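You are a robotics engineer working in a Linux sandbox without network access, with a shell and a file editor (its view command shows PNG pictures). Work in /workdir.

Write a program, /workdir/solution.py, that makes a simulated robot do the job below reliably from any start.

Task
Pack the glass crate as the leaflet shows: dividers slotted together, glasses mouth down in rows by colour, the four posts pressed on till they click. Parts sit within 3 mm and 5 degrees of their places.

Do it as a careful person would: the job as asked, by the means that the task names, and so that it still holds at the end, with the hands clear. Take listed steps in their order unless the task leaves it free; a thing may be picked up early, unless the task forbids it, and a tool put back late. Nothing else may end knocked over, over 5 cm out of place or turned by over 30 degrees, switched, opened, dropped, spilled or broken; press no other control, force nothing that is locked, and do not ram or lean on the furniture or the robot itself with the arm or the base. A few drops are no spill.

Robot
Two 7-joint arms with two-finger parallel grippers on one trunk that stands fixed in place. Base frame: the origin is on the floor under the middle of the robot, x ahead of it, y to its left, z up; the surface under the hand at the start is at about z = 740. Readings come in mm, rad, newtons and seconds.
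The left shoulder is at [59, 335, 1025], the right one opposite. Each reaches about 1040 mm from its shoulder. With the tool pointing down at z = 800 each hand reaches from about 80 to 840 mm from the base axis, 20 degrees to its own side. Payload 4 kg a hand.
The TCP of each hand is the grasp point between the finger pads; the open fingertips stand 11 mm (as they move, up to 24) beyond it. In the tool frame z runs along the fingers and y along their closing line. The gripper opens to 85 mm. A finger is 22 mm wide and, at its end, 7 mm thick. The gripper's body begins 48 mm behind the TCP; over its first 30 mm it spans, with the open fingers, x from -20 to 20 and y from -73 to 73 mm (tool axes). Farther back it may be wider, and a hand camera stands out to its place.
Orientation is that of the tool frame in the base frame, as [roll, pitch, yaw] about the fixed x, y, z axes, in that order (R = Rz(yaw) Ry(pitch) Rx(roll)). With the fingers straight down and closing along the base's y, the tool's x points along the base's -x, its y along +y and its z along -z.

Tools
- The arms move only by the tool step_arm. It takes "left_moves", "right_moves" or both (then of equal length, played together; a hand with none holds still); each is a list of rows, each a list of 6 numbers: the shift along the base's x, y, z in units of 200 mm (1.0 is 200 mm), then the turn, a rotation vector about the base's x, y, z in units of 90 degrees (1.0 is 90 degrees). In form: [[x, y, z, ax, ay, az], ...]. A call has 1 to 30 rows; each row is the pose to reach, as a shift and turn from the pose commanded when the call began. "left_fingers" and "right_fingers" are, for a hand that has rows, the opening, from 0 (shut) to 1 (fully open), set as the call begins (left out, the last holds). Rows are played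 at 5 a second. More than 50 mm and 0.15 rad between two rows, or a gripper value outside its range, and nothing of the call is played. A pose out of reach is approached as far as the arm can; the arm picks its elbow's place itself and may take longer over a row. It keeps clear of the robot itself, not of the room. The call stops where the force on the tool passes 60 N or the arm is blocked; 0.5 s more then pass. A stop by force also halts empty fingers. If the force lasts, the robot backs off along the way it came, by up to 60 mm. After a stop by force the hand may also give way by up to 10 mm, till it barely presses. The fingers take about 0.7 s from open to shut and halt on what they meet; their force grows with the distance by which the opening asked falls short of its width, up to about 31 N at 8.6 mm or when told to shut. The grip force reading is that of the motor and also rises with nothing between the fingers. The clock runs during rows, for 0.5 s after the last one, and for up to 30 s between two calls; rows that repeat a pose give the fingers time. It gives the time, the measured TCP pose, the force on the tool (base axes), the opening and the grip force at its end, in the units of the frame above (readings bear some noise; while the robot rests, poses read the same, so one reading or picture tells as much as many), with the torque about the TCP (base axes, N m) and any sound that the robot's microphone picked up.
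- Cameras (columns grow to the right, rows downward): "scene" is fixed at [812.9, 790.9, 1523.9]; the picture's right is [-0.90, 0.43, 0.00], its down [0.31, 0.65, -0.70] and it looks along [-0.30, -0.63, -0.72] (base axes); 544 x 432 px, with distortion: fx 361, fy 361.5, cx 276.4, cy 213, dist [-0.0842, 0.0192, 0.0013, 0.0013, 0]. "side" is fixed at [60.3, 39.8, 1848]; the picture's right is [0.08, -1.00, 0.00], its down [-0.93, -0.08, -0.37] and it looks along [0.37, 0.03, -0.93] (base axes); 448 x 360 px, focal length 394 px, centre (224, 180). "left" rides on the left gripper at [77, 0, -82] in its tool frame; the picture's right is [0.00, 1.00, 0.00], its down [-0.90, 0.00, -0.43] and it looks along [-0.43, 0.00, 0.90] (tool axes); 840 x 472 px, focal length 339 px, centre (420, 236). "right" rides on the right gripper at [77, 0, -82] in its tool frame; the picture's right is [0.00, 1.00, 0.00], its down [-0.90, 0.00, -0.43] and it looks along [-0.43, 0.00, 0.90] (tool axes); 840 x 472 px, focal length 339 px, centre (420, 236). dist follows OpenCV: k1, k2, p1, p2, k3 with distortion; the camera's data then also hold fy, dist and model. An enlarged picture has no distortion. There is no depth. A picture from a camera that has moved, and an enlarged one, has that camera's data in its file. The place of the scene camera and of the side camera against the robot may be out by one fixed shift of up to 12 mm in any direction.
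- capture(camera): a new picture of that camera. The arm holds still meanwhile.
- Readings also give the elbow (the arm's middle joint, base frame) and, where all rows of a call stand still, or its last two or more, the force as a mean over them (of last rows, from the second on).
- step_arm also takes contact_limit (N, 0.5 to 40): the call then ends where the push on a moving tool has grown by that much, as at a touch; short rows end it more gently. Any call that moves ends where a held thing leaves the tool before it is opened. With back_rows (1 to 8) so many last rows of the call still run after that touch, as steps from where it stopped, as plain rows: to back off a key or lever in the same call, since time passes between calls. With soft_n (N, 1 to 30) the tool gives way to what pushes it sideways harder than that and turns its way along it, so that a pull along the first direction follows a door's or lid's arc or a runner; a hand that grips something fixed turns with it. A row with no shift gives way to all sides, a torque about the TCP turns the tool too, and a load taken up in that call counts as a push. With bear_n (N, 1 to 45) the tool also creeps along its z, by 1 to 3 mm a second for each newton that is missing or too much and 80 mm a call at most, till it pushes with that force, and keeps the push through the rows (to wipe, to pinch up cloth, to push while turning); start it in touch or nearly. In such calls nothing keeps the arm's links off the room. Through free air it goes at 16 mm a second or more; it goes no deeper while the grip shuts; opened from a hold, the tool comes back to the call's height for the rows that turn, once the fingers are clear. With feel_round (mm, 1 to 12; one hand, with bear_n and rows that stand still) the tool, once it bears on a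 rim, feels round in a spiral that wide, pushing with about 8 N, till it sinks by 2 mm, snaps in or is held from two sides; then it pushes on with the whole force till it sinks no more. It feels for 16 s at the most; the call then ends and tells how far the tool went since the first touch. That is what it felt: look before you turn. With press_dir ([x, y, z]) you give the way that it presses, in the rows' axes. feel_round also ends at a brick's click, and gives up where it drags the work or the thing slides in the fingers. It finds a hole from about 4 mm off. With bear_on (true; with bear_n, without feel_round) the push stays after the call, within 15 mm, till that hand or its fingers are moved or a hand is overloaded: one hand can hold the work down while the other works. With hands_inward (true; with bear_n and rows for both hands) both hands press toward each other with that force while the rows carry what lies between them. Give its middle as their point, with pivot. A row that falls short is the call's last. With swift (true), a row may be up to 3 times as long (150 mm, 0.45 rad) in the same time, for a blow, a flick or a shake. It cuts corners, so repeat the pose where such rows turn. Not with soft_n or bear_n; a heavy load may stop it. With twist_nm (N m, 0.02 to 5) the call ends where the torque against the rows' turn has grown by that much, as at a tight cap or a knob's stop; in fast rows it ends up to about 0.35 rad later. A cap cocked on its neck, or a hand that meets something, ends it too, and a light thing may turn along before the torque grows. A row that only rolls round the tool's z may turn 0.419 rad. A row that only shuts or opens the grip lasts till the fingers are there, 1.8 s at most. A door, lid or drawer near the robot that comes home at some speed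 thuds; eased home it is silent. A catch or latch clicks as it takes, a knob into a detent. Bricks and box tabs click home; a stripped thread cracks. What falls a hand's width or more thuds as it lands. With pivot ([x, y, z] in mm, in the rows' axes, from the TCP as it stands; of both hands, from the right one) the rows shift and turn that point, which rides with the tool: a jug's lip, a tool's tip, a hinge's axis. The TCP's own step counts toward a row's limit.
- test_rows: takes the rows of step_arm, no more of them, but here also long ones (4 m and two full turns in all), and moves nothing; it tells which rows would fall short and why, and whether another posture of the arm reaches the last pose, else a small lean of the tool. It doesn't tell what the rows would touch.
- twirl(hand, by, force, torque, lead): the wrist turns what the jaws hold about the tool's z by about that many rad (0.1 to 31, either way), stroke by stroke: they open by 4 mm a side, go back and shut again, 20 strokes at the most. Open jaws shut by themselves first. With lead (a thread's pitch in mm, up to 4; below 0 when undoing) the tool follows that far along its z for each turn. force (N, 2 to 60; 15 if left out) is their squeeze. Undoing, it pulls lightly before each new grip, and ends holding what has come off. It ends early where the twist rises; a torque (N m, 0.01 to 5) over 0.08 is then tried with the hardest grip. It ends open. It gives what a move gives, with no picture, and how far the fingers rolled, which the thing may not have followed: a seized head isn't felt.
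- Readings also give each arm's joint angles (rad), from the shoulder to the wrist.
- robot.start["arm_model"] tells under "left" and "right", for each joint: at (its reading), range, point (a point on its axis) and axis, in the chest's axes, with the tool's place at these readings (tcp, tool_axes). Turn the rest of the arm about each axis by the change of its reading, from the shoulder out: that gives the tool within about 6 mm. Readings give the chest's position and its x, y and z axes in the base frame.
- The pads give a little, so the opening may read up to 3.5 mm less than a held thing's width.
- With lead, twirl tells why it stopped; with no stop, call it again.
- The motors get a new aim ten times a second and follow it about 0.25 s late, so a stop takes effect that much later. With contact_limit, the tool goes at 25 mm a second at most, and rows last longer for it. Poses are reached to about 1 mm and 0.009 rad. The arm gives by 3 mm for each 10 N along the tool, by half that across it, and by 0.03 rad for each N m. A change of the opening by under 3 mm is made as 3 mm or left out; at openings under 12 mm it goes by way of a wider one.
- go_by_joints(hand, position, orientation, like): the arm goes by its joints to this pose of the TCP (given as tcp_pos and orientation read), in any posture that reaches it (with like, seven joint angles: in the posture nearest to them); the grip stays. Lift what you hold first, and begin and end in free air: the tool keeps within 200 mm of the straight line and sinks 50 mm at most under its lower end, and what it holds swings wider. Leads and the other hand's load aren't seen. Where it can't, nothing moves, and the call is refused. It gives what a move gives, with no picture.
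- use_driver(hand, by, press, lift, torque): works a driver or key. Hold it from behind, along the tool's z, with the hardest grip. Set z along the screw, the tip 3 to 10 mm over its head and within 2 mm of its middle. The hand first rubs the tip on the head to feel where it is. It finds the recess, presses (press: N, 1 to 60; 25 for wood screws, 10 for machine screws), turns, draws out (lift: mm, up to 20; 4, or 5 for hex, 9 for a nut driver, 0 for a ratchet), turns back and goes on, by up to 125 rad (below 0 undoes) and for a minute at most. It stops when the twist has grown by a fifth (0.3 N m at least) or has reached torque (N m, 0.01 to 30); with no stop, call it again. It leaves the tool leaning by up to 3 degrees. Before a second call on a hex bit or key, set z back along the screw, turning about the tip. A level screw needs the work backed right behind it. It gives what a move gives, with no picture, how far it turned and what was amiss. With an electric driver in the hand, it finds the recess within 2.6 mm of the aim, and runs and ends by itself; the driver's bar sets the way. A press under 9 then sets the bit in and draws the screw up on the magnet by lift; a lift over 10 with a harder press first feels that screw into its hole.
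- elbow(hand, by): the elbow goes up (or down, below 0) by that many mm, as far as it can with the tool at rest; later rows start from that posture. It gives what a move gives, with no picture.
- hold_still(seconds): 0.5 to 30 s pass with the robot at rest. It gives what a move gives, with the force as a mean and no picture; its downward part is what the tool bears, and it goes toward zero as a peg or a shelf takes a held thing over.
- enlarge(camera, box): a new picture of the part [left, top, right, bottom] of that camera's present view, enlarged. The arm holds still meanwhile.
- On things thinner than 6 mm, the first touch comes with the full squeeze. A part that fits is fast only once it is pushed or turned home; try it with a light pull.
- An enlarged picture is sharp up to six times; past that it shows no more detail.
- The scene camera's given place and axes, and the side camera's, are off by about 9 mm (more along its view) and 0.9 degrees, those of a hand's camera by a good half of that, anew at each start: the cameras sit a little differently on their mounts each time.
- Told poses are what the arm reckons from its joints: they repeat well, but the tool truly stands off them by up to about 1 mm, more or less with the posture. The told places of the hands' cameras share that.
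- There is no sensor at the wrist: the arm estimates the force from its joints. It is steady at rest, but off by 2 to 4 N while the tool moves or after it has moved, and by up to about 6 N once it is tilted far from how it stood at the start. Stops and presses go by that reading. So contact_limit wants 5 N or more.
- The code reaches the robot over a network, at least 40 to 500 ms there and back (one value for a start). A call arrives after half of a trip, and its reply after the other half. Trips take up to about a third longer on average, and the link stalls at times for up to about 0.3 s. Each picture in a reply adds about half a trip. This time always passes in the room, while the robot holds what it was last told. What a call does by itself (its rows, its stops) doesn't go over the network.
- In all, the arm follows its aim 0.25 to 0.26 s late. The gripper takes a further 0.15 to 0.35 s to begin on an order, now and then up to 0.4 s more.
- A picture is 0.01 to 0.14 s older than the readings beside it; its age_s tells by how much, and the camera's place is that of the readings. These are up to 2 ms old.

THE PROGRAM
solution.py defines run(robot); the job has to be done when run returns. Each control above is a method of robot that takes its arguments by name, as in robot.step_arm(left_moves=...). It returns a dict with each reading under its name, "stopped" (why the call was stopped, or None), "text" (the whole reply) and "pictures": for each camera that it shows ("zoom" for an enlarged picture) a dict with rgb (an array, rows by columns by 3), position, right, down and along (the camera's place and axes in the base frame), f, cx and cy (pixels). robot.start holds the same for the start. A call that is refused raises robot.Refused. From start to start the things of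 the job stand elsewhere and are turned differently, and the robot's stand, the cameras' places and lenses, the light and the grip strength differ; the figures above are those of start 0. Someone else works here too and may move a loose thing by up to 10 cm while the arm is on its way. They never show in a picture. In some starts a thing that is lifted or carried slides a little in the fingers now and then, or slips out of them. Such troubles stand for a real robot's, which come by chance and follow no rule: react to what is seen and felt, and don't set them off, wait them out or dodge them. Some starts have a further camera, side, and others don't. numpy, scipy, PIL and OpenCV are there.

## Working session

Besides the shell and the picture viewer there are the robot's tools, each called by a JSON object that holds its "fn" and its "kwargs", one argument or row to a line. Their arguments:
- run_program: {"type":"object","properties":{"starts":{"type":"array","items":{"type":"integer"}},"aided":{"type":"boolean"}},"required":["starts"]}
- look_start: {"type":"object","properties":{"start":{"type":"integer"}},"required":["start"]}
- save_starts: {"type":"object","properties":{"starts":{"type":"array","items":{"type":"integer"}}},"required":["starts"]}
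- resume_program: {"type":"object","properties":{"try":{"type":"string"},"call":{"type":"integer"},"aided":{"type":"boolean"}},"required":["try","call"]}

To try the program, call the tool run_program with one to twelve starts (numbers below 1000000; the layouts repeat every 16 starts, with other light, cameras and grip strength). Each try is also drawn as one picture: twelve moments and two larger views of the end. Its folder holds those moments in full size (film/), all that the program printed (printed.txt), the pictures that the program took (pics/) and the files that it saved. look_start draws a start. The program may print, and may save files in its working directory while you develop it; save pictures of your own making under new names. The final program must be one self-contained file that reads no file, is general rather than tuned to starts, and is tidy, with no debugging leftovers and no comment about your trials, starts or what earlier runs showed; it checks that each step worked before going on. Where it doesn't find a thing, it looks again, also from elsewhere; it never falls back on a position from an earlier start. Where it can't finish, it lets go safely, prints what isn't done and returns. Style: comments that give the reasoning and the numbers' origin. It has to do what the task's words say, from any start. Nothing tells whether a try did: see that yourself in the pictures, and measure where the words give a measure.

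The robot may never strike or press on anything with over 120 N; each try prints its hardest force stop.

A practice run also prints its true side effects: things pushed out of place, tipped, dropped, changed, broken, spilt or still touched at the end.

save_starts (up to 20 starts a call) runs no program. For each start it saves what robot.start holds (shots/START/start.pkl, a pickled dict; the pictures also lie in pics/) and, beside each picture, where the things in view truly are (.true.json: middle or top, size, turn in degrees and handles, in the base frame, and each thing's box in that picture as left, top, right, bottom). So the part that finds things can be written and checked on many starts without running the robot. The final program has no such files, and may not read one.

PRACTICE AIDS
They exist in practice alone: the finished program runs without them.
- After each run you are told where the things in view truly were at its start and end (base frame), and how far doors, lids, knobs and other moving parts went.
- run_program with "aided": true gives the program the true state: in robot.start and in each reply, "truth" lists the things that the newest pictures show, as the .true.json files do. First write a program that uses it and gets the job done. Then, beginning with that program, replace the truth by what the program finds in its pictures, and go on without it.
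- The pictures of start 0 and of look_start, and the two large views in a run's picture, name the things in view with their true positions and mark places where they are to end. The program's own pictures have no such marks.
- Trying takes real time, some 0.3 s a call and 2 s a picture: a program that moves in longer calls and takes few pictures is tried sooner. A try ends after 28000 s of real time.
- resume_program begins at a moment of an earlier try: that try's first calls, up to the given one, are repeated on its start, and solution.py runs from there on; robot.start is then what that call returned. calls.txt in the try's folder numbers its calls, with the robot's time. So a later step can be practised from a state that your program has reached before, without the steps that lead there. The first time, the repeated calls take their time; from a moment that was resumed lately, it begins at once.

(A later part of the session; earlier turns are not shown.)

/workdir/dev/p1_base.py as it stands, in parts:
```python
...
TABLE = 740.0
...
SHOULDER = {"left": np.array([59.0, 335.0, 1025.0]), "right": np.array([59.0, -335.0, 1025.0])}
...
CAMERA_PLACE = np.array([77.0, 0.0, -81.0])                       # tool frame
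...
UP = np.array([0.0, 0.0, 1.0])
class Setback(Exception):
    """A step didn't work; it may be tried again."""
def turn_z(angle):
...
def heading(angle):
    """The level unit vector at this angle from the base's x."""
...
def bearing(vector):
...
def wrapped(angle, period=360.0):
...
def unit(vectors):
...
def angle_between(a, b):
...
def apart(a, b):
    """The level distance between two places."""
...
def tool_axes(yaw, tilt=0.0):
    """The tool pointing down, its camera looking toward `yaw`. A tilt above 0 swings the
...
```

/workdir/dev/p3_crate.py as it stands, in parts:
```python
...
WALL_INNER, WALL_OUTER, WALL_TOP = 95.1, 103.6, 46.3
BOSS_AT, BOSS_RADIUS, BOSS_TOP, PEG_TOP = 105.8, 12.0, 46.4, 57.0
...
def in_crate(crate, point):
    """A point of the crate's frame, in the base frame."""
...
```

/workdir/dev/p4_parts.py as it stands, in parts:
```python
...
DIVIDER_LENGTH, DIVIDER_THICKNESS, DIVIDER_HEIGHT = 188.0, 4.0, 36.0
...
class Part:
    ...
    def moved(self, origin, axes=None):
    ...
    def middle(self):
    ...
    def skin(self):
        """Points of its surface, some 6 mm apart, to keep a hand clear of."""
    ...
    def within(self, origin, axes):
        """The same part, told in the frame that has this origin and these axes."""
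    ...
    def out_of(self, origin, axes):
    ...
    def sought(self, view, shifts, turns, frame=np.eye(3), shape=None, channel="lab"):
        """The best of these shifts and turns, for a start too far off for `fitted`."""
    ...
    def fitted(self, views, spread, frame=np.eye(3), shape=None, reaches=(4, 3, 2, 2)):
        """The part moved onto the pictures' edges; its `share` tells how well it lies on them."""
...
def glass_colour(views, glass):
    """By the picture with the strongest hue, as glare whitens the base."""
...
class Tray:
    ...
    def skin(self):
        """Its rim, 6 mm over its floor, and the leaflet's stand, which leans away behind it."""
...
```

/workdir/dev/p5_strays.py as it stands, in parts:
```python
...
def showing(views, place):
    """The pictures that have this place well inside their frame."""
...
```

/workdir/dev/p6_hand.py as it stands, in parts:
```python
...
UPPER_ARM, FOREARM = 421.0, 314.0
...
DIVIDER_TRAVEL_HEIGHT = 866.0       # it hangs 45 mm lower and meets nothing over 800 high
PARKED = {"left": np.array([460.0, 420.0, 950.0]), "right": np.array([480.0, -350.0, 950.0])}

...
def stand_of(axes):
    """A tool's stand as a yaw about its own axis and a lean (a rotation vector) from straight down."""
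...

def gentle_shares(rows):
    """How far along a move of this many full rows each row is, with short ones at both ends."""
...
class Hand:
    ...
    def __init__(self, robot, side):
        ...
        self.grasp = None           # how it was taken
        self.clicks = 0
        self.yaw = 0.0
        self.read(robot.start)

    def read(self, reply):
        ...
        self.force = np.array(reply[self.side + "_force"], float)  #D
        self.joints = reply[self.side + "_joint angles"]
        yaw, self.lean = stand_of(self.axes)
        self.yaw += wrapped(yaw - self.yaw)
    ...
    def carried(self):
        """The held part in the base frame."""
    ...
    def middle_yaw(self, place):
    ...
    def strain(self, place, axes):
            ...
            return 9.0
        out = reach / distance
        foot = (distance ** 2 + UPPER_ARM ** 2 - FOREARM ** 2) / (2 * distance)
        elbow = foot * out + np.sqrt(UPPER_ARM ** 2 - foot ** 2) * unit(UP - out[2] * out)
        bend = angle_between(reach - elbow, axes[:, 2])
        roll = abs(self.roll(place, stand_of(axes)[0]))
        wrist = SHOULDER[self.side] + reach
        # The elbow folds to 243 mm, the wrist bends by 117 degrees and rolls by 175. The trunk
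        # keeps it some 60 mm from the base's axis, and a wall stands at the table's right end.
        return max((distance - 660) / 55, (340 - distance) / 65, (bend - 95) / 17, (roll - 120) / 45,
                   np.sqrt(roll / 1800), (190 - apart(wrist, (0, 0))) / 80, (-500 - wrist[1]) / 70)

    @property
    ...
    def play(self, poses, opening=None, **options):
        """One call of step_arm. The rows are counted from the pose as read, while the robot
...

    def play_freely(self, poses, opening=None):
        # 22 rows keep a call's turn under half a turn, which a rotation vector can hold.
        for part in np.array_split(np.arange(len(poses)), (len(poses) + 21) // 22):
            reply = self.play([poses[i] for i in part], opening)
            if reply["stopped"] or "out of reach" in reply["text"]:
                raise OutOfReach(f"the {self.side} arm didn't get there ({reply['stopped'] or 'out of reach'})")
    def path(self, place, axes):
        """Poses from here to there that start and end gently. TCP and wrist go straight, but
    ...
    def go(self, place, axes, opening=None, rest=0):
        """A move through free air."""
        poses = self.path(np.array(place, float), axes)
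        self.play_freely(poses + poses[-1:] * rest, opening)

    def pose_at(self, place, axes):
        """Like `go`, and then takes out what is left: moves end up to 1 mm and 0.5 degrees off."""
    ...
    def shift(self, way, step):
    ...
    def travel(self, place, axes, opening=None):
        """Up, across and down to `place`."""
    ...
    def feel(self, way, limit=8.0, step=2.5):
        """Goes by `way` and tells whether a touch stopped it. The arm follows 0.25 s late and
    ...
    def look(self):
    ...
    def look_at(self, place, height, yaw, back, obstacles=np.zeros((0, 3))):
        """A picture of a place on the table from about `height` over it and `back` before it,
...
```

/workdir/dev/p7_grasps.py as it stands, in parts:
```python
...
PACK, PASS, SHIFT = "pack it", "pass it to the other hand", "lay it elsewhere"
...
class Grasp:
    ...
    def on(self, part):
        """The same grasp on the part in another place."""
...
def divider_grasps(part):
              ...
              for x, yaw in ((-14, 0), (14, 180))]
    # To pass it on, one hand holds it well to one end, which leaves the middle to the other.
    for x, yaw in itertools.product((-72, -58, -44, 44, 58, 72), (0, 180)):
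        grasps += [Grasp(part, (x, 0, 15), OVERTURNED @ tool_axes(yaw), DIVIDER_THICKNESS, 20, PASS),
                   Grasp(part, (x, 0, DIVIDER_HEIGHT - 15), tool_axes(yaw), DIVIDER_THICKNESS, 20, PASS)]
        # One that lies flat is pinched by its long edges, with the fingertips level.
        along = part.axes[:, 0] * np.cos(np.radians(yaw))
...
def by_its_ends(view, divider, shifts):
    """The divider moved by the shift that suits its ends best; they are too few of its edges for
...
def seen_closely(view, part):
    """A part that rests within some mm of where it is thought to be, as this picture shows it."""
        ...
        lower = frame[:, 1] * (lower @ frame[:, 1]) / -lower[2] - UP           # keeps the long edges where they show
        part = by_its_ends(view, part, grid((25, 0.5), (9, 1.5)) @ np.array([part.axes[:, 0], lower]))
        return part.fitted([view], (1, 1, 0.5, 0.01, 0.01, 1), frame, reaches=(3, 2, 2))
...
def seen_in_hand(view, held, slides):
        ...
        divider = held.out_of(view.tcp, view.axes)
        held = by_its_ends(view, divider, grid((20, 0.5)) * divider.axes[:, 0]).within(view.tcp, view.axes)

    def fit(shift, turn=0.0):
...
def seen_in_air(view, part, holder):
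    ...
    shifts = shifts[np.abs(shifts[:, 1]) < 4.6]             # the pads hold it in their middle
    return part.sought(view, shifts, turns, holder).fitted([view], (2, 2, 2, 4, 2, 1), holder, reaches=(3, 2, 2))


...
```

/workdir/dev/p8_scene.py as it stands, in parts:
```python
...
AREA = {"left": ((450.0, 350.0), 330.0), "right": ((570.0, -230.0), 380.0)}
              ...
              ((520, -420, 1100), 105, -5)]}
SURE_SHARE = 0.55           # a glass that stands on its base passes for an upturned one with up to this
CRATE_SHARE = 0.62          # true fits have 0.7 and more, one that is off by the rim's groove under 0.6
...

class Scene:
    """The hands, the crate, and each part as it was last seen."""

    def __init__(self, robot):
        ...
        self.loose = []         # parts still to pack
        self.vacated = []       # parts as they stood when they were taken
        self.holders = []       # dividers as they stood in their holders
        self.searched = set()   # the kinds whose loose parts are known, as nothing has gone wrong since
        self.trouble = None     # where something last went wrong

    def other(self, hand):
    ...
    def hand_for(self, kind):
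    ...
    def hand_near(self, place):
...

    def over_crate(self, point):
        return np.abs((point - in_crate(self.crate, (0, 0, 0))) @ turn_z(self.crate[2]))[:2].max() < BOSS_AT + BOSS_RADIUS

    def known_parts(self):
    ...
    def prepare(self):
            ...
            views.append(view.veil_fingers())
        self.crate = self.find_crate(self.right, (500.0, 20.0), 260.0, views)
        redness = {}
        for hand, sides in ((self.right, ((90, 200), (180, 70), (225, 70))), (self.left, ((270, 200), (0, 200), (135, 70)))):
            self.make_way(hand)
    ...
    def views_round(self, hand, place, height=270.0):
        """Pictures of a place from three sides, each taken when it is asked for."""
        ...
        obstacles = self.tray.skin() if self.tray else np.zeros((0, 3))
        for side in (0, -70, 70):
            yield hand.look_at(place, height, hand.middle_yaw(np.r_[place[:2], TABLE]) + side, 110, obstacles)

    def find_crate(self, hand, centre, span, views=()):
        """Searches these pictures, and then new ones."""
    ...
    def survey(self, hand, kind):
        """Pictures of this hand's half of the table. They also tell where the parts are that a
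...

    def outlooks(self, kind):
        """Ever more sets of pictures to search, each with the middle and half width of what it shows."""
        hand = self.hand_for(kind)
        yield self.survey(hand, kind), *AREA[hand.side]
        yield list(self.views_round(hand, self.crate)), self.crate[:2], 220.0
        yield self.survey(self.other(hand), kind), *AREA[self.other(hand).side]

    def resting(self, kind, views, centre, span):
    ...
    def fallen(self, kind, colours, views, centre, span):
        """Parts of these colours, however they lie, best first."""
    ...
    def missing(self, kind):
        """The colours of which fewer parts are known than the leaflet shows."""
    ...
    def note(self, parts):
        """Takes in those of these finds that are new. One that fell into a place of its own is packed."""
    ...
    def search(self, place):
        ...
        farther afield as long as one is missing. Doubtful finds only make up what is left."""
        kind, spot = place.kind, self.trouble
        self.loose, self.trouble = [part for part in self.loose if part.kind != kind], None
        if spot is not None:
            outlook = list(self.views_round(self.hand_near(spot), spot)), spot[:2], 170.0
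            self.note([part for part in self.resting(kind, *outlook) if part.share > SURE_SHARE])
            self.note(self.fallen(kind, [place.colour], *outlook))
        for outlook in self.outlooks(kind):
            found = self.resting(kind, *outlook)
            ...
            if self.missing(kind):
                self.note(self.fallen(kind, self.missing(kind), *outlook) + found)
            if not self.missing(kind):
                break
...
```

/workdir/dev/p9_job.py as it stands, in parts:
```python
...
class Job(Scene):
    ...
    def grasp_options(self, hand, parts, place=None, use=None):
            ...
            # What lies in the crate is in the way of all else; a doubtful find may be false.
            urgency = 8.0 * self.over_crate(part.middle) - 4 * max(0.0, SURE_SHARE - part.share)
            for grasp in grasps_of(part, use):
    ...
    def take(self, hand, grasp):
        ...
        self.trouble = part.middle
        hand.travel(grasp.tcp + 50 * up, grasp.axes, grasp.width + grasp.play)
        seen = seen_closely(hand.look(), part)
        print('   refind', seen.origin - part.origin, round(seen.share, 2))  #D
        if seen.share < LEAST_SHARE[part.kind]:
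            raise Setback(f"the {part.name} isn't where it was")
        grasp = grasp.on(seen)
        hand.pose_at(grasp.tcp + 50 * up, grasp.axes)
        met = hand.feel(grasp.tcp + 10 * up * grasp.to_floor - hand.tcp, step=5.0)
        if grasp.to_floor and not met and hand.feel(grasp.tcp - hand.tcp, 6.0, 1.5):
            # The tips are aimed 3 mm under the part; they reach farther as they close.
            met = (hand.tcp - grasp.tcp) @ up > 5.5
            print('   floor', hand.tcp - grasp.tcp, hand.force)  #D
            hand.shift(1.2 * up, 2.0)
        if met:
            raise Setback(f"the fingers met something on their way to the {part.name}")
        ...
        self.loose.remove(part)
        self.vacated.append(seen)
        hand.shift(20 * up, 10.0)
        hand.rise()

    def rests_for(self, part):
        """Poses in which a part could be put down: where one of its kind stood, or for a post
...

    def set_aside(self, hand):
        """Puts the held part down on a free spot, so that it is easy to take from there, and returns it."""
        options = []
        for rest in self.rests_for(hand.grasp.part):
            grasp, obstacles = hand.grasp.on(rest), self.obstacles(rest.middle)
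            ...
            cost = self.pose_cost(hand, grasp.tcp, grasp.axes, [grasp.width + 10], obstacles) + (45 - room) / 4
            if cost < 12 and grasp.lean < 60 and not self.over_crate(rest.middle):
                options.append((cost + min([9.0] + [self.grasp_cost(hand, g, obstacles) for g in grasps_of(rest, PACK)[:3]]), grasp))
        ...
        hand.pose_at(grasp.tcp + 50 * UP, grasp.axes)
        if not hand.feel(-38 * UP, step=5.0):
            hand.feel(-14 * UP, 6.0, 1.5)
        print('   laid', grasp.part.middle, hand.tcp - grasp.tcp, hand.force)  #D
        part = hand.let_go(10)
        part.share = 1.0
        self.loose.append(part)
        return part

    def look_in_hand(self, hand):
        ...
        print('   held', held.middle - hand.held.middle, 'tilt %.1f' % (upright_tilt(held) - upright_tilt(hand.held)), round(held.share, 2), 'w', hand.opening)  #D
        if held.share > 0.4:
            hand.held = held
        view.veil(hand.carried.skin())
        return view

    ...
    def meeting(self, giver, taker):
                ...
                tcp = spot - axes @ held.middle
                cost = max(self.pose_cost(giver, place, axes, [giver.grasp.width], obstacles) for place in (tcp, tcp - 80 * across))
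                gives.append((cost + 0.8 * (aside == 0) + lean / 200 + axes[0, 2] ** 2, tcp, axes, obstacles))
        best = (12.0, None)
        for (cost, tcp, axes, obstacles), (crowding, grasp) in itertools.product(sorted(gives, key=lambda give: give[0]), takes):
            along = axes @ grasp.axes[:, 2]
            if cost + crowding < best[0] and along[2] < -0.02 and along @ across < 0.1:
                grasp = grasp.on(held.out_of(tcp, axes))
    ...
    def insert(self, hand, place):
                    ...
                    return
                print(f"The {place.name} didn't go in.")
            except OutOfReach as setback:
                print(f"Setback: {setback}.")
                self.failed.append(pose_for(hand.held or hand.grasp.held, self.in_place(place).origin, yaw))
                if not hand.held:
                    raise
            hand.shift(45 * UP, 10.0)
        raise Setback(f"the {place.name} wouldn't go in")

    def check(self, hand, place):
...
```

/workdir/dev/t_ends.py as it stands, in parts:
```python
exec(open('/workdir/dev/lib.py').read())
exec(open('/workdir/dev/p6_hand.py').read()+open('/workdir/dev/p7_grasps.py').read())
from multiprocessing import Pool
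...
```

```bash
cd /workdir && ls runs | tail -14 | tr '\n' ' '; python3 - <<'E'
import re,glob,numpy as np
for r in sorted(glob.glob('runs/01[245]_*')):
    try: L=open(r+'/joints.txt').read().splitlines()
    except: continue
    cy=None
    for l in open(r+'/log.txt'):
        if l.startswith('left mount') and l.count('[')==2 and 'joint' not in l:
            m=re.findall(r'\[([^\]]*)\]',l); 
            c=[float(x) for x in m[1].split()]
            if len(c)==4: cy=c[1]
    E=[]
    for l in L:
        if ' right ' in l:
            m=re.findall(r'\[([^\]]*)\]',l)
            E.append([float(l.split()[0])]+[float(x) for x in m[0].split()]+[float(x) for x in m[2].split()]+[float(x) for x in m[1].split()])
    E=np.array(E); i=E[:,5].argmin()
    print(r[5:],'crate_y',cy,'min elbow',E[i,4:7],'rel %.0f'%(E[i,5]-cy),'tcp',E[i,1:4].round(),'t',E[i,0],'p10 rel %.0f'%(np.percentile(E[:,5],10)-cy), 'leant' if 'leant' in open(r+'/log.txt').read() else '')
E
```

```text
013_start4 013_start5 014_start0 014_start1 014_start2 014_start3 015_start10 015_start11 015_start4 015_start5 015_start6 015_start7 015_start8 015_start9 Traceback (most recent call last):
  File "<stdin>", line 9, in <module>
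ValueError: could not convert string to float: '0.091,'
```

```bash
cd /workdir && cat > dev/t_elbow.py <<'E'
import re,glob,sys,numpy as np
def nums(s): return [float(x) for x in s.replace(',',' ').split()]
for r in sys.argv[1:]:
    try: L=open(r+'/joints.txt').read().splitlines()
    except: continue
    cy=None
    for l in open(r+'/log.txt'):
        if l.startswith('left mount'):
            c=nums(re.findall(r'\[([^\]]*)\]',l)[1])
            if len(c)==4: cy=c[1]
    E=[]
    for l in L:
        if ' right ' in l:
            m=re.findall(r'\[([^\]]*)\]',l)
            E.append([float(l.split()[0])]+nums(m[0])+nums(m[2])+nums(m[1]))
    E=np.array(E); i=E[:,5].argmin()
    print(r[5:],'cy %.0f'%cy,'min elbow',E[i,4:7],'rel %.0f'%(E[i,5]-cy),'tcp',E[i,1:4].round(),'t',E[i,0],'p10 rel %.0f'%(np.percentile(E[:,5],10)-cy), 'leant' if 'leant' in open(r+'/log.txt').read() else '')
E
python3 dev/t_elbow.py runs/01[245]_*; grep -h leant runs/01[45]*/log.txt | cut -c1-300
```

```text
012_start32 cy 57 min elbow [ 209.  -389.  1414.1] rel -446 tcp [ 480. -350.  950.] t 645.7 p10 rel -407 
012_start33 cy -105 min elbow [ 208.1 -364.9 1417. ] rel -259 tcp [ 480. -350.  950.] t 40.3 p10 rel -228 
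012_start34 cy 66 min elbow [ 283.  -414.1 1372.1] rel -480 tcp [ 604. -389.  853.] t 371.3 p10 rel -439 
012_start35 cy 10 min elbow [ 319.  -394.9 1349.7] rel -405 tcp [ 533. -380.  812.] t 315.1 p10 rel -379 
012_start36 cy 81 min elbow [ 336.9 -401.  1333.9] rel -482 tcp [ 608. -389.  803.] t 352.7 p10 rel -474 
012_start37 cy 114 min elbow [ 228.8 -488.  1376.9] rel -602 tcp [ 341. -273.  862.] t 402.4 p10 rel -464 
012_start38 cy -60 min elbow [ 218.  -490.8 1380. ] rel -431 tcp [ 460. -290. 1069.] t 0.0 p10 rel -341 
012_start39 cy 85 min elbow [ 191.9 -404.1 1416.8] rel -489 tcp [ 480. -256.  900.] t 487.1 p10 rel -445 
012_start40 cy -23 min elbow [ 249.9 -431.  1386.9] rel -408 tcp [ 487. -242.  993.] t 0.0 p10 rel -371 
012_start41 cy 25 min elbow [ 255.1 -472.9 1369.1] rel -498 tcp [ 478. -259.  997.] t 0.0 p10 rel -381 
012_start42 cy 110 min elbow [ 209.  -371.9 1416. ] rel -482 tcp [ 480. -350.  950.] t 41.9 p10 rel -447 
012_start43 cy 114 min elbow [ 209.  -361.9 1417.1] rel -476 tcp [ 480. -350.  950.] t 42.6 p10 rel -453 
014_start0 cy 57 min elbow [ 438.9 -497.2 1102. ] rel -554 tcp [ 430.  127. 1090.] t 715.9 p10 rel -410 
014_start1 cy -105 min elbow [ 254.1 -399.  1392.1] rel -294 tcp [ 269. -295.  810.] t 716.0 p10 rel -273 
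014_start2 cy 66 min elbow [ 213.  -421.  1405.9] rel -487 tcp [ 480. -351.  950.] t 1322.1 p10 rel -429 
014_start3 cy 10 min elbow [ 168.  -386.  1428.1] rel -396 tcp [ 445. -307. 1084.] t 356.0 p10 rel -367 
015_start10 cy 109 min elbow [ 317.8 -487.9 1318. ] rel -597 tcp [ 431. -206.  944.] t 632.0 p10 rel -489 leant
015_start11 cy 114 min elbow [ 312.9 -475.  1327.9] rel -589 tcp [ 421. -217.  967.] t 910.8 p10 rel -456 leant
015_start4 cy 82 min elbow [ 191.9 -538.2 1366.1] rel -620 tcp [ 444. -276.  957.] t 1109.8 p10 rel -486 leant
015_start5 cy 114 min elbow [ 173.9 -380.  1426.8] rel -494 tcp [ 448.  -77. 1090.] t 245.6 p10 rel -451 
015_start6 cy -61 min elbow [ 281.  -433.  1367.8] rel -372 tcp [ 456. -415.  785.] t 1194.5 p10 rel -294 
015_start7 cy 85 min elbow [ 219.9 -468.8 1389. ] rel -554 tcp [ 480. -350.  950.] t 1393.0 p10 rel -455 
015_start8 cy -22 min elbow [ 403. -574. 1003.] rel -552 tcp [431.  46. 950.] t 584.3 p10 rel -346 
015_start9 cy 25 min elbow [ 425.  -518.1 1119.9] rel -543 tcp [430.  87. 966.] t 783.5 p10 rel -382 
      [right 653] the right forearm leant on something, up to 58 N / hardest press of base, trunk or arm so far: 58 N / stops so far: 1 / stopped in row 5 (right hand): the arm was blocked (forearm on something outside); the commanded pose is now the measured one
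      [right 911] the right forearm leant on something, up to 60 N / hardest press of base, trunk or arm so far: 60 N / stops so far: 1 / stopped in row 6 (right hand): the arm was blocked (forearm on something outside); the commanded pose is now the measured one
      [right 912] the right forearm leant on something, up to 34 N / hardest press of base, trunk or arm so far: 60 N / stops so far: 2 / stopped in row 3 (right hand): the arm was blocked (forearm on something outside); the commanded pose is now the measured one
      [right 914] the right forearm leant on something, up to 29 N / hardest press of base, trunk or arm so far: 60 N / stops so far: 3 / stopped in row 3 (right hand): the arm was blocked; the commanded pose is now the measured one
      [right 918] the right forearm leant on something, up to 10 N / hardest press of base, trunk or arm so far: 60 N / stops so far: 3
      [right 1105] the right upper arm leant on something, up to 23 N / stops so far: 1 / stopped in row 13 (right hand): the arm was blocked (upper arm on something outside); the commanded pose is now the measured one
      [left 1108] the right upper arm leant on something, up to 18 N / stops so far: 1
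      [right 1110] the right upper arm leant on something, up to 75 N / hardest press of base, trunk or arm so far: 71 N / stops so far: 2 / stopped in row 4 (right hand): the arm was blocked (upper arm on something outside); the commanded pose is now the measured one
      [left 1114] the right upper arm leant on something, up to 38 N / hardest press of base, trunk or arm so far: 71 N / stops so far: 2
      [right 1118] the right upper arm leant on something, up to 30 N / hardest press of base, trunk or arm so far: 71 N / stops so far: 2
```

```bash
cd /workdir && grep " right " runs/012_start37/joints.txt | awk '$1>380 && $1<425' | cut -c1-170; echo; grep " right " runs/015_start10/joints.txt | awk '$1>615 && $1<665' | cut -c1-170;echo; grep " right " runs/015_start4/joints.txt | awk '$1>1085 && $1<1120' | cut -c1-170
```

```text
381.8 right [417.4 114.7 900.1] yaw 230 [ 0.67  0.78 -0.43  1.24  0.33  1.18 -0.25] [ 293.8 -151.  1326. ] [ 1.1 -0.2 -0.7] 46.8
383.1 right [417.8 114.6 882.7] yaw 230 [ 0.67  0.8  -0.43  1.26  0.34  1.15 -0.24] [ 299.1 -147.9 1318.9] [0.4 1.9 0.5] 46.8
384.7 right [417.6 114.4 882.2] yaw 230 [ 0.68  0.8  -0.43  1.28  0.34  1.13 -0.26] [ 297.  -148.2 1320.9] [0.5 1.4 0.2] 46.8
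386.4 right [417.3 114.1 854.8] yaw 230 [ 0.68  0.83 -0.41  1.31  0.35  1.07 -0.27] [ 302.8 -141.1 1312.1] [ 0.2  1.3 -0.2] 46.8
387.8 right [417.3 114.9 855.4] yaw 230 [ 0.67  0.82 -0.42  1.31  0.35  1.06 -0.26] [ 304.  -143.1 1311.8] [ 0.5  0.6 -0.4] 46.8
388.9 right [417.5 114.1 855.1] yaw 230 [ 0.67  0.82 -0.42  1.32  0.35  1.06 -0.27] [ 303.9 -144.  1313.1] [-0.7  1.1 -0.4] 46.8
393.3 right [418.1 114.6 811.1] yaw 230 [ 0.67  0.89 -0.41  1.35  0.39  0.97 -0.3 ] [ 317.8 -132.9 1293.1] [1.9 0.7 3.5] 46.8
394.4 right [417.9 114.2 808.6] yaw 230 [ 0.67  0.89 -0.41  1.36  0.39  0.96 -0.3 ] [ 318.  -132.8 1291.9] [1.3 0.2 0. ] 53.5
396.0 right [417.3 113.9 853.9] yaw 230 [ 0.67  0.83 -0.43  1.32  0.36  1.06 -0.28] [ 306.  -145.1 1312. ] [-0.6  0.2  0. ] 53.5
397.3 right [417.5 114.6 899.8] yaw 230 [ 0.66  0.78 -0.45  1.26  0.34  1.16 -0.26] [ 293.9 -155.3 1327.1] [0.  0.3 1.1] 53.5
401.0 right [ 341.7 -273.4  899.7] yaw 315 [-0.81  0.53 -1.19  2.11  0.41  0.94  1.75] [ 195.  -486.1 1392.1] [2.4 0.3 1.2] 64.8
402.4 right [ 340.7 -272.9  861.5] yaw 315 [-0.71  0.59 -1.08  2.16  0.5   0.83  1.68] [ 228.8 -488.  1376.9] [0.6 1.2 0.8] 64.8
403.8 right [ 341.8 -272.9  860.5] yaw 315 [-0.72  0.59 -1.08  2.17  0.5   0.82  1.68] [ 228.  -487.1 1376.9] [0.4 0.7 0.1] 64.8
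405.0 right [ 342.4 -272.1  861. ] yaw 315 [-0.71  0.59 -1.08  2.16  0.5   0.82  1.68] [ 228.  -487.1 1376.9] [0. 1. 1.] 64.8
407.5 right [ 341.1 -272.7  811.5] yaw 315 [-0.6   0.68 -0.93  2.22  0.64  0.67  1.58] [ 270.  -484.  1355.1] [0.6 1.5 1.3] 64.8
409.6 right [ 341.3 -272.8  811.8] yaw 315 [-0.6   0.68 -0.93  2.22  0.63  0.68  1.58] [ 270.  -484.  1355.1] [0.6 1.5 1.1] 46.5
410.9 right [ 341.6 -273.2  831.1] yaw 315 [-0.65  0.64 -0.99  2.2   0.58  0.73  1.62] [ 254.1 -486.1 1363.9] [1.3 0.5 0.8] 46.5
412.3 right [ 341.1 -272.8  900. ] yaw 315 [-0.8   0.52 -1.18  2.11  0.41  0.94  1.75] [ 196.  -484.2 1391.9] [-0.3  0.9  0. ] 46.5
415.2 right [422.1  47.4 899.7] yaw 245 [ 0.43  0.61 -0.53  1.63  0.34  0.83  0.07] [ 277.9 -235.7 1373. ] [-0.5  0.2  0.7] 46.5
416.6 right [421.9  46.6 882.9] yaw 245 [ 0.43  0.62 -0.52  1.66  0.35  0.78  0.06] [ 283.9 -232.8 1368. ] [1.7 1.  0.5] 46.5
418.1 right [421.9  47.5 881.7] yaw 245 [ 0.43  0.63 -0.52  1.67  0.34  0.77  0.07] [ 285.  -234.1 1366.9] [0.9 1.  1.1] 46.5
419.9 right [421.9  47.4 854.1] yaw 245 [ 0.45  0.66 -0.49  1.7   0.37  0.68  0.04] [ 293.9 -224.2 1358. ] [-0.5  0.3  0.1] 46.5
421.2 right [421.9  47.1 855.5] yaw 245 [ 0.45  0.67 -0.49  1.69  0.37  0.71  0.04] [ 294.  -223.2 1358.1] [ 0.3  1.6 -0.2] 46.5
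422.4 right [421.9  47.1 855.4] yaw 245 [ 0.45  0.66 -0.49  1.7   0.37  0.69  0.04] [ 293.  -225.1 1358.9] [2.1 1.5 0.4] 46.5

616.4 right [556.9 -49.7 899.9] yaw 193 [ 0.45  0.68 -0.14  1.37  0.14  1.   -0.39] [ 301.1 -219.  1352. ] [ 2.4  0.7 -2.8] 53.2
619.2 right [556.8 -49.5 940. ] yaw 193 [ 0.45  0.64 -0.14  1.31  0.13  1.11 -0.38] [ 288.9 -226.  1362. ] [ 2.7  0.4 -2.4] 53.2
622.4 right [ 480.1 -350.   949.8] yaw 180 [-0.09  0.37 -0.06  1.73  0.03  1.05  0.03] [ 209.8 -349.1 1417.1] [ 1.2  0.4 -0.4] 53.2
632.0 right [ 430.7 -206.1  944.2] yaw 90 [-0.53  0.8  -0.13  1.99 -1.03  1.4  -0.36] [ 317.8 -487.9 1318. ] [ 1.4  0.8 -0.3] 53.2
634.0 right [ 429.6 -125.3  943.3] yaw 90 [-0.4   0.79 -0.2   2.08 -1.21  1.25 -0.32] [ 331.9 -450.  1322. ] [-0.4  0.8 -2.2] 53.2
635.1 right [ 429.9 -125.8  944.4] yaw 90 [-0.4   0.79 -0.2   2.08 -1.2   1.26 -0.33] [ 331.9 -450.  1322. ] [ 2.1  0.1 -2.9] 53.2
646.9 right [ 430.  -125.9  944.4] yaw 90 [-0.4   0.79 -0.2   2.08 -1.2   1.26 -0.33] [ 331.9 -450.  1322. ] [ 1.7  1.  -1.5] 69.3
648.7 right [ 430.7 -184.1  959.4] yaw 90 [-0.5   0.76 -0.15  2.02 -1.07  1.38 -0.39] [ 311.1 -473.1 1331.2] [ 1.2  4.2 -1. ] 69.3
653.2 right [ 422.  -205.7  964.3] yaw 91 [-0.54  0.76 -0.13  1.99 -1.01  1.44 -0.41] [ 306.9 -483.1 1329.1] [ 0.3 -0.7 -0.4] 69.3
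657.5 right [ 480.3 -349.9  950.4] yaw 180 [-0.12  0.37 -0.09  1.73  0.03  1.04  0.02] [ 208.1 -354.  1418.2] [ 0.6  1.8 -1.2] 69.3

1085.5 right [ 352.8 -449.6  774.7] yaw 133 [-0.52  0.61 -0.1   2.14  0.01  0.53 -0.4 ] [ 266.  -454.  1369.9] [-1.  -0.4  2.5] 68.3
1087.7 right [ 352.9 -449.7  774.7] yaw 133 [-0.52  0.61 -0.1   2.15  0.01  0.53 -0.4 ] [ 266.  -453.  1370.9] [-1.  -0.3  2.5] 52.1
1089.3 right [ 353.1 -449.4  794.6] yaw 133 [-0.52  0.56 -0.11  2.13  0.    0.59 -0.39] [ 250.2 -445.  1382. ] [-0.1 -0.8 -2.1] 52.1
1091.2 right [ 353.2 -450.2  900.8] yaw 133 [-0.53  0.32 -0.11  2.01 -0.02  0.94 -0.38] [ 172.1 -402.  1424.1] [-0.7  0.5 -1.3] 52.1
1094.2 right [ 352.9 -449.6  939.4] yaw 133 [-0.53  0.26 -0.11  1.95 -0.03  1.07 -0.38] [ 148.8 -388.9 1432.1] [-1.6  0.1 -1.2] 52.1
1096.7 right [ 480.2 -349.9  950.1] yaw 180 [-0.31  0.39 -0.35  1.73  0.15  1.05 -0.1 ] [ 209. -384. 1415.] [-1.2 -0.9  0.2] 52.1
1105.4 right [ 445.3 -267.5  954.7] yaw 243 [-0.97  0.64 -0.92  1.87 -0.27  0.97  1.39] [ 193.2 -537.  1366.1] [-1.8  0.8  0.2] 52.1
1109.8 right [ 443.8 -276.2  956.7] yaw 245 [-0.97  0.64 -0.92  1.84 -0.25  1.01  1.41] [ 191.9 -538.2 1366.1] [-1.4  0.2 -0.3] 52.1
1118.5 right [ 353.3 -454.1  899.1] yaw 133 [-0.57  0.33 -0.16  2.02  0.    0.93 -0.41] [ 169.1 -407.  1424. ] [-0.8 -0.2 -0.8] 52.1
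```

View /workdir/start0/pics/000_scene.png

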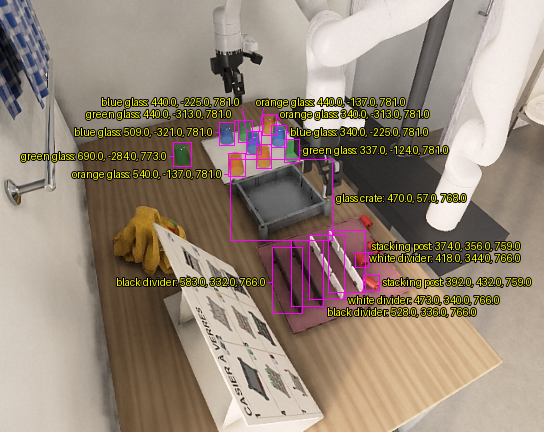

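```bash
cd /workdir && cp -r dev /tmp/dev_backup_$(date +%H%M) && python3 - <<'E'
import re
def sub(f,a,b):
    s=open(f).read(); assert s.count(a)==1,(f,s.count(a),a); open(f,'w').write(s.replace(a,b))
H='dev/p6_hand.py'
sub(H,'''        self.clicks = 0
        self.yaw = 0.0
''','''        self.wall = -1e4            # the y of a wall beside this arm
        self.clicks = 0
        self.yaw = 0.0
''')
sub(H,'''        self.joints = reply[self.side + "_joint angles"]
''','''        self.joints, self.elbow = reply[self.side + "_joint angles"], reply[self.side + "_elbow"]
''')
sub(H,'''def gentle_shares(rows):''','''def raised_elbow(wrist):
    """The elbow at its highest for this place of the wrist, both from the shoulder."""
    distance, out = np.linalg.norm(wrist), unit(wrist)
    foot = min((distance ** 2 + UPPER_ARM ** 2 - FOREARM ** 2) / (2 * distance), UPPER_ARM)
    return foot * out + np.sqrt(UPPER_ARM ** 2 - foot ** 2) * unit(UP - out[2] * out)


def gentle_shares(rows):''')
sub(H,'''        out = reach / distance
        foot = (distance ** 2 + UPPER_ARM ** 2 - FOREARM ** 2) / (2 * distance)
        elbow = foot * out + np.sqrt(UPPER_ARM ** 2 - foot ** 2) * unit(UP - out[2] * out)
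        bend = angle_between(reach - elbow, axes[:, 2])
        roll = abs(self.roll(place, stand_of(axes)[0]))
        wrist = SHOULDER[self.side] + reach
        # The elbow folds to 243 mm, the wrist bends by 117 degrees and rolls by 175. The trunk
        # keeps it some 60 mm from the base's axis, and a wall stands at the table's right end.
        return max((distance - 660) / 55, (340 - distance) / 65, (bend - 95) / 17, (roll - 120) / 45,
                   np.sqrt(roll / 1800), (190 - apart(wrist, (0, 0))) / 80, (-500 - wrist[1]) / 70)
''','''        bend = angle_between(reach - raised_elbow(reach), axes[:, 2])
        roll = abs(self.roll(place, stand_of(axes)[0]))
        wrist, camera = SHOULDER[self.side] + reach, place + axes @ CAMERA_PLACE
        # The elbow folds to 243 mm, the wrist bends by 117 degrees and rolls by 175. The trunk
        # keeps it some 60 mm from the base's axis, and so does the wall from its face.
        return max((distance - 660) / 55, (340 - distance) / 65, (bend - 95) / 17, (roll - 120) / 45, np.sqrt(roll / 1800),
                   (190 - apart(wrist, (0, 0))) / 80, (self.wall + 130 - min(wrist[1], camera[1])) / 50)
''')
sub(H,'''    def play_freely(self, poses, opening=None):
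        # 22 rows keep a call's turn under half a turn, which a rotation vector can hold.
        for part in np.array_split(np.arange(len(poses)), (len(poses) + 21) // 22):
            reply = self.play([poses[i] for i in part], opening)
''','''    def play_freely(self, poses, opening=None, most=22):
        # 22 rows keep a call's turn under half a turn, which a rotation vector can hold.
        for first in range(0, len(poses), most):
            reply = self.play(poses[first:first + most], opening)
''')
sub(H,'''        """A move through free air."""
        poses = self.path(np.array(place, float), axes)
        self.play_freely(poses + poses[-1:] * rest, opening)
''','''        """A move through free air. The elbow, 65 mm in radius, swings out by up to 14 mm a row
        as the hand turns, so near the wall the move goes in stretches with the elbow raised between."""
        poses = self.path(np.array(place, float), axes)
        poses += poses[-1:] * rest
        while poses:
            upright = SHOULDER[self.side] + raised_elbow(self.wrist(self.tcp, self.axes))
            if self.elbow[1] < min(self.wall + 170, upright[1] - 25):
                print('   elbow', np.round(self.elbow), upright.round(), self.wall)  #D
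                with contextlib.suppress(self.robot.Refused):
                    self.read(self.robot.elbow(hand=self.side, by=float(upright[2] - self.elbow[2] + 20)))
                print('      ->', np.round(self.elbow))  #D
            rows = int(np.clip((self.elbow[1] - self.wall - 85) / 14, 4, 22))
            self.play_freely(poses[:rows], opening)
            del poses[:rows]
''')
sub(H,'''    def play_freely(self, poses, opening=None, most=22):
        # 22 rows keep a call's turn under half a turn, which a rotation vector can hold.
        for first in range(0, len(poses), most):
            reply = self.play(poses[first:first + most], opening)
''','''    def play_freely(self, poses, opening=None):
        for first in range(0, len(poses), LONGEST_CALL):
            reply = self.play(poses[first:first + LONGEST_CALL], opening)
''')
sub(H,'''/ 14, 4, 22))''','''/ 14, 4, LONGEST_CALL))''')
sub(H,'''PARKED = {''','''LONGEST_CALL = 22           # rows; they turn by under half a turn, which a rotation vector can hold
PARKED = {''')

S='dev/p8_scene.py'
sub(S,'''        self.crate = self.find_crate(self.right, (500.0, 20.0), 260.0, views)
''','''        self.crate = self.find_crate(self.right, (500.0, 20.0), 260.0, views)
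        self.right.wall = self.crate[1] - WALL_FROM_CRATE
''')
sub(S,'''SURE_SHARE = 0.55 ''','''WALL_FROM_CRATE = 660.0     # the room's wall stands at the table's right end, this far off or more
SURE_SHARE = 0.55 ''')
sub(S,'''    def over_crate(self, point):
        return np.abs((point - in_crate(self.crate, (0, 0, 0))) @ turn_z(self.crate[2]))[:2].max() < BOSS_AT + BOSS_RADIUS
''','''    def over_crate(self, part):
        """Whether any of it lies in the crate or over its walls."""
        points = (part.skin() - in_crate(self.crate, (0, 0, 0))) @ turn_z(self.crate[2])
        return np.abs(points[:, :2]).max(axis=1).min() < WALL_OUTER - 3
''')
sub(S,'''        self.vacated = []       # parts as they stood when they were taken
''','''        self.stands = []        # where glasses stood before they were taken
''')
sub(S,'''        self.trouble = None     # where something last went wrong
''','''        self.trouble = None     # where something has just gone wrong
        self.mishaps = []       # pairs of a kind and such a place, the latest first
        self.veer = 0           # how the next pictures round a place are turned, to differ from the last
''')
sub(S,'''        for side in (0, -70, 70):
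            yield hand.look_at(place, height, hand.middle_yaw(np.r_[place[:2], TABLE]) + side, 110, obstacles)
''','''        for side in self.veer + np.array([0, -70, 70]):
            yield hand.look_at(place, height, hand.middle_yaw(np.r_[place[:2], TABLE]) + side, 110, obstacles)
''')
sub(S,'''    def outlooks(self, kind):
        """Ever more sets of pictures to search, each with the middle and half width of what it shows."""
        hand = self.hand_for(kind)
        yield self.survey(hand, kind), *AREA[hand.side]
        yield list(self.views_round(hand, self.crate)), self.crate[:2], 220.0
        yield self.survey(self.other(hand), kind), *AREA[self.other(hand).side]
''','''    def outlook_on(self, spot):
        return list(self.views_round(self.hand_near(spot), spot)), spot[:2], 170.0

    def outlooks(self, kind):
        """Ever more sets of pictures to search, each with the middle and half width of what it shows."""
        hand = self.hand_for(kind)
        yield self.survey(hand, kind), *AREA[hand.side]
        yield list(self.views_round(hand, self.crate)), self.crate[:2], 220.0
        yield self.survey(self.other(hand), kind), *AREA[self.other(hand).side]
        self.veer = wrapped(self.veer + 27, 70)
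        for spot in [spot for lost, spot in self.mishaps if lost == kind][:3]:
            yield self.outlook_on(spot)
''')
sub(S,'''        kind, spot = place.kind, self.trouble
        self.loose, self.trouble = [part for part in self.loose if part.kind != kind], None
        if spot is not None:
            outlook = list(self.views_round(self.hand_near(spot), spot)), spot[:2], 170.0
            self.note(''','''        kind, spot = place.kind, self.trouble
        former = [part for part in self.loose if part.kind == kind]
        self.loose, self.trouble = [part for part in self.loose if part.kind != kind], None
        if spot is not None:
            self.mishaps.insert(0, (kind, spot))
            outlook = self.outlook_on(spot)
            self.note(''')
sub(S,'''                self.note(self.fallen(kind, self.missing(kind), *outlook) + found)
''','''                self.note(self.fallen(kind, self.missing(kind), *outlook) + still_there(outlook[0], former) + found)
''')
sub(S,'''class Scene:
''','''def still_there(views, parts):
    """Those of these parts that the pictures show where they were."""
    fits = [part.fitted(near, (2, 2, 1, 1, 1, 2)) for part in parts for near in [showing(views, part.middle)] if len(near) > 1]
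    return [fit for fit in fits if fit.share > 0.6]


class Scene:
''')

G='dev/p7_grasps.py'
sub(G,'''    # To pass it on, one hand holds it well to one end, which leaves the middle to the other.
''','''    # Held well to one end it can be got out of a tight spot, and the middle is left to the other hand.
''')
sub(G,'''tool_axes(yaw), DIVIDER_THICKNESS, 20, PASS)]
        # One''','''tool_axes(yaw), DIVIDER_THICKNESS, 20, SHIFT)]
        # One''')
sub(G,'''grid((25, 0.5), (9, 1.5))''','''grid((35, 0.5), (9, 1.5))''')
sub(G,'''grid((20, 0.5)) * divider.axes[:, 0]''','''grid((30, 0.5)) * divider.axes[:, 0]''')
sub(G,'''    return part.sought(view, shifts, turns, holder).fitted([view], (2, 2, 2, 4, 2, 1), holder, reaches=(3, 2, 2))
''','''    part = part.sought(view, shifts, turns, holder)
    if part.kind == "divider":
        part = by_its_ends(view, part, grid((30, 0.5)) * part.axes[:, 0])
    return part.fitted([view], (2, 2, 2, 4, 2, 1), holder, reaches=(3, 2, 2))
''')

J='dev/p9_job.py'
sub(J,'''self.over_crate(part.middle) - 4''','''self.over_crate(part) - 4''')
sub(J,'''        hand.travel(grasp.tcp + 50 * up, grasp.axes, grasp.width + grasp.play)
        seen = seen_closely(hand.look(), part)
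        print('   refind', seen.origin - part.origin, round(seen.share, 2))  #D
        if seen.share < LEAST_SHARE[part.kind]:
            raise Setback(f"the {part.name} isn't where it was")
        grasp = grasp.on(seen)
        hand.pose_at(grasp.tcp + 50 * up, grasp.axes)
''','''        hand.travel(grasp.tcp + 50 * up, grasp.axes, grasp.width + grasp.play)
        for _ in range(3):
            # A picture that was aimed well off may show a divider's far end only, which
            # leaves its length and its height mixed up.
            expected = grasp.part.moved(np.r_[grasp.part.origin[:2], part.origin[2]])
            seen = seen_closely(hand.look(), expected)
            print('   refind', seen.origin - part.origin, round(seen.share, 2))  #D
            if seen.share < LEAST_SHARE[part.kind]:
                raise Setback(f"the {part.name} isn't where it was")
            grasp = grasp.on(seen)
            hand.pose_at(grasp.tcp + 50 * up, grasp.axes)
            if np.linalg.norm(seen.middle - expected.middle) < 7:
                break
''')
sub(J,'''        self.vacated.append(seen)
''','''        self.stands += [seen.origin] if seen.kind == "glass" and seen.lean < 1 else []
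''')
s=open(J).read()
a=s.index('    def rests_for(self, part):'); b=s.index('    def set_aside(self, hand):')
s=s[:a]+'''    def rests_for(self, grasp):
        """Poses in which a part that is held by this grasp could be put down: behind the crate, in a
        holder or before the crate, where a glass stood, or on the tray that the dividers have left."""
        part, yaw = grasp.part, wrapped(self.crate[2], 90)
        if part.kind != "post" and grasp.use != PASS:
            part = part.moved(part.origin, np.eye(3))
        spots = [(np.r_[self.crate[:2], TABLE] + far * heading(yaw), yaw + 90) for far in (160, -145)]
        if part.kind == "divider":
            spots += [(holder.origin, bearing(holder.axes[:, 0])) for holder in self.holders if part.lean < 1]
        else:
            on_tray = [self.tray.origin + x * self.tray.axes[:, 0] for x in (-60, -20, 20, 60) if part.kind == "post"]
            spots = spots[:1] + [(spot, 0) for spot in self.stands + on_tray]
        part = part.within(np.r_[part.middle[:2], part.skin()[:, 2].min()], turn_z(bearing(part.axes[:, 0])))
        return [part.out_of(spot, turn_z(yaw + turn)) for spot, yaw in spots
                for turn in range(0, 360, 180 if part.kind == "divider" else 30)]

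'''+s[b:]
open(J,'w').write(s)
sub(J,'''self.rests_for(hand.grasp.part):''','''self.rests_for(hand.grasp):''')
sub(J,'''not self.over_crate(rest.middle):''','''not self.over_crate(rest):''')
sub(J,'''        if not hand.feel(-38 * UP, step=5.0):
            hand.feel(-14 * UP, 6.0, 1.5)
''','''        hand.feel(-38 * UP, step=5.0)
        # A part that hangs askew touches early, and turns in the fingers as they go on.
        for _ in range(4):
            height = hand.tcp[2]
            hand.feel((grasp.tcp[2] - 2 - height) * UP, 6.0, 1.5)
            if hand.tcp[2] > height - 3 or hand.tcp[2] < grasp.tcp[2] + 2:
                break
''')
sub(J,'''        if held.share > 0.4:
            hand.held = held
        view.veil(hand.carried.skin())
''','''        if held.share > (0.4 if np.linalg.norm(held.middle - hand.held.middle) < 4 else 0.6):
            hand.held = held
        if held.kind == "glass" and hand.grasp.use == PACK:
            colour = glass_colour([view], hand.carried)
            if colour not in (None, held.colour):
                hand.held.colour = hand.grasp.part.colour = colour
                raise Setback(f"the glass in the hand is {colour}")
        view.veil(hand.carried.skin())
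''')
sub(J,'''                cost = max(self.pose_cost(giver, place, axes, [giver.grasp.width], obstacles) for place in (tcp, tcp - 80 * across))
''','''                cost = max(self.pose_cost(giver, place, axes, [giver.grasp.width], obstacles)
                           for place in (tcp, tcp - 80 * across - 60 * axes[:, 2]))
''')
sub(J,'''along[2] < -0.02 and''','''along[2] < 0.04 and''')
sub(J,'''            hand.shift(45 * UP, 10.0)
        raise Setback(f"the {place.name} wouldn't go in")
''','''            hand.shift(45 * UP, 10.0)
        raise Setback(f"the {place.name} wouldn't go in")
''')
sub(J,'''                print(f"The {place.name} didn't go in.")
''','''                print(f"The {place.name} didn't go in.")
                if place.kind == "divider":         # caught at one end it has turned in the fingers
                    break
''')
E
grep -n "vacated" dev/p*.py; cat dev/t_fall.py | head -60
```

```text
exec(open('/workdir/dev/lib.py').read())
from multiprocessing import Pool
cv2.setNumThreads(1)
G=pickle.load(open('tmp/fall.pkl','rb'))
def one(i):
    global print
    r,fs,t,T=G[i]; vs=[load(f) for f in fs]; print=lambda *a:None
    t0=time.time(); kind=t['name'].split()[1]; col=t['name'].split()[0].replace('stacking','red')
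    survey='survey' in fs[0]
    c=np.mean([v.eye for v in vs],axis=0)[:2] if survey else np.array(t['centre'][:2])+30; span=330 if survey else 170
    C=[x for x in T+truth(int(r.split('start')[1])) if 'crate' in x['name']][0]; C=np.array([*C['centre'][:2],C['yaw'],740.])
    for v in vs:
        if survey: v.veil(in_crate(C, box_corners((-116, 116), (-116, 116), (0, 50))))
        for x in T:
            if kind=='glass' and x['name']==t['name'] and x['tilt']<8 and x['centre'][2]<790 and x is not t and x['centre']!=t['centre']: v.veil(Part('glass',col,np.array(x['centre'])-33*UP,np.eye(3)).skin())
    F=find_fallen_dividers(vs,c,span,C) if kind=='divider' else find_fallen_round(vs,c,span,kind,col)
    T=[x for x in T if kind in x['name']]
    out=''; seen=[]; hit=False; bad=False
    for p in sorted(F,key=lambda p:-p.share):
        if any(np.linalg.norm(p.middle-q.middle)<15 for q in seen): continue
        seen.append(p)
        m=p.at((0,0,20.5)) if kind=='post' else p.middle
        x=min(T,key=lambda x:np.linalg.norm(x['centre']-m)); e=np.linalg.norm(x['centre']-m)
        ok=e<8 and (abs(p.lean-x['tilt'])<15) and (kind=='post' or p.colour[0]==x['name'][0])
        me=x['centre']==t['centre']; hit|=ok and me; bad|=not ok
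        if me or not ok: out+=f" |{'*' if me else ''}{'' if ok else 'X'}{p.colour[0]} {e:.0f}mm {p.lean-x['tilt']:.0f}° {p.share:.2f}/{support(showing(vs,p.middle),p.edges)[0]:.2f}"
    return hit,bad,f"{i} {r[5:]} {fs[0].split('/')[-1][:9]} {t['name'][:9]} {t['centre']} tilt {t['tilt']} n{len(showing(vs,np.array(t['centre'])))} {time.time()-t0:.0f}s"+out
if __name__=='__main__':
    with Pool(os.cpu_count()) as P: R=P.map(one,[i for i,g in enumerate(G) if any(k in g[2]['name'] for k in sys.argv[1:]) or str(i) in sys.argv[1:]],1)
    for h,b,s in R:
        if not h or b or os.environ.get('ALL'): sys.stdout.write(s+'\n')
    sys.stdout.write(f'{sum(r[0] for r in R)} of {len(R)} found, {sum(r[1] for r in R)} with false\n')
```

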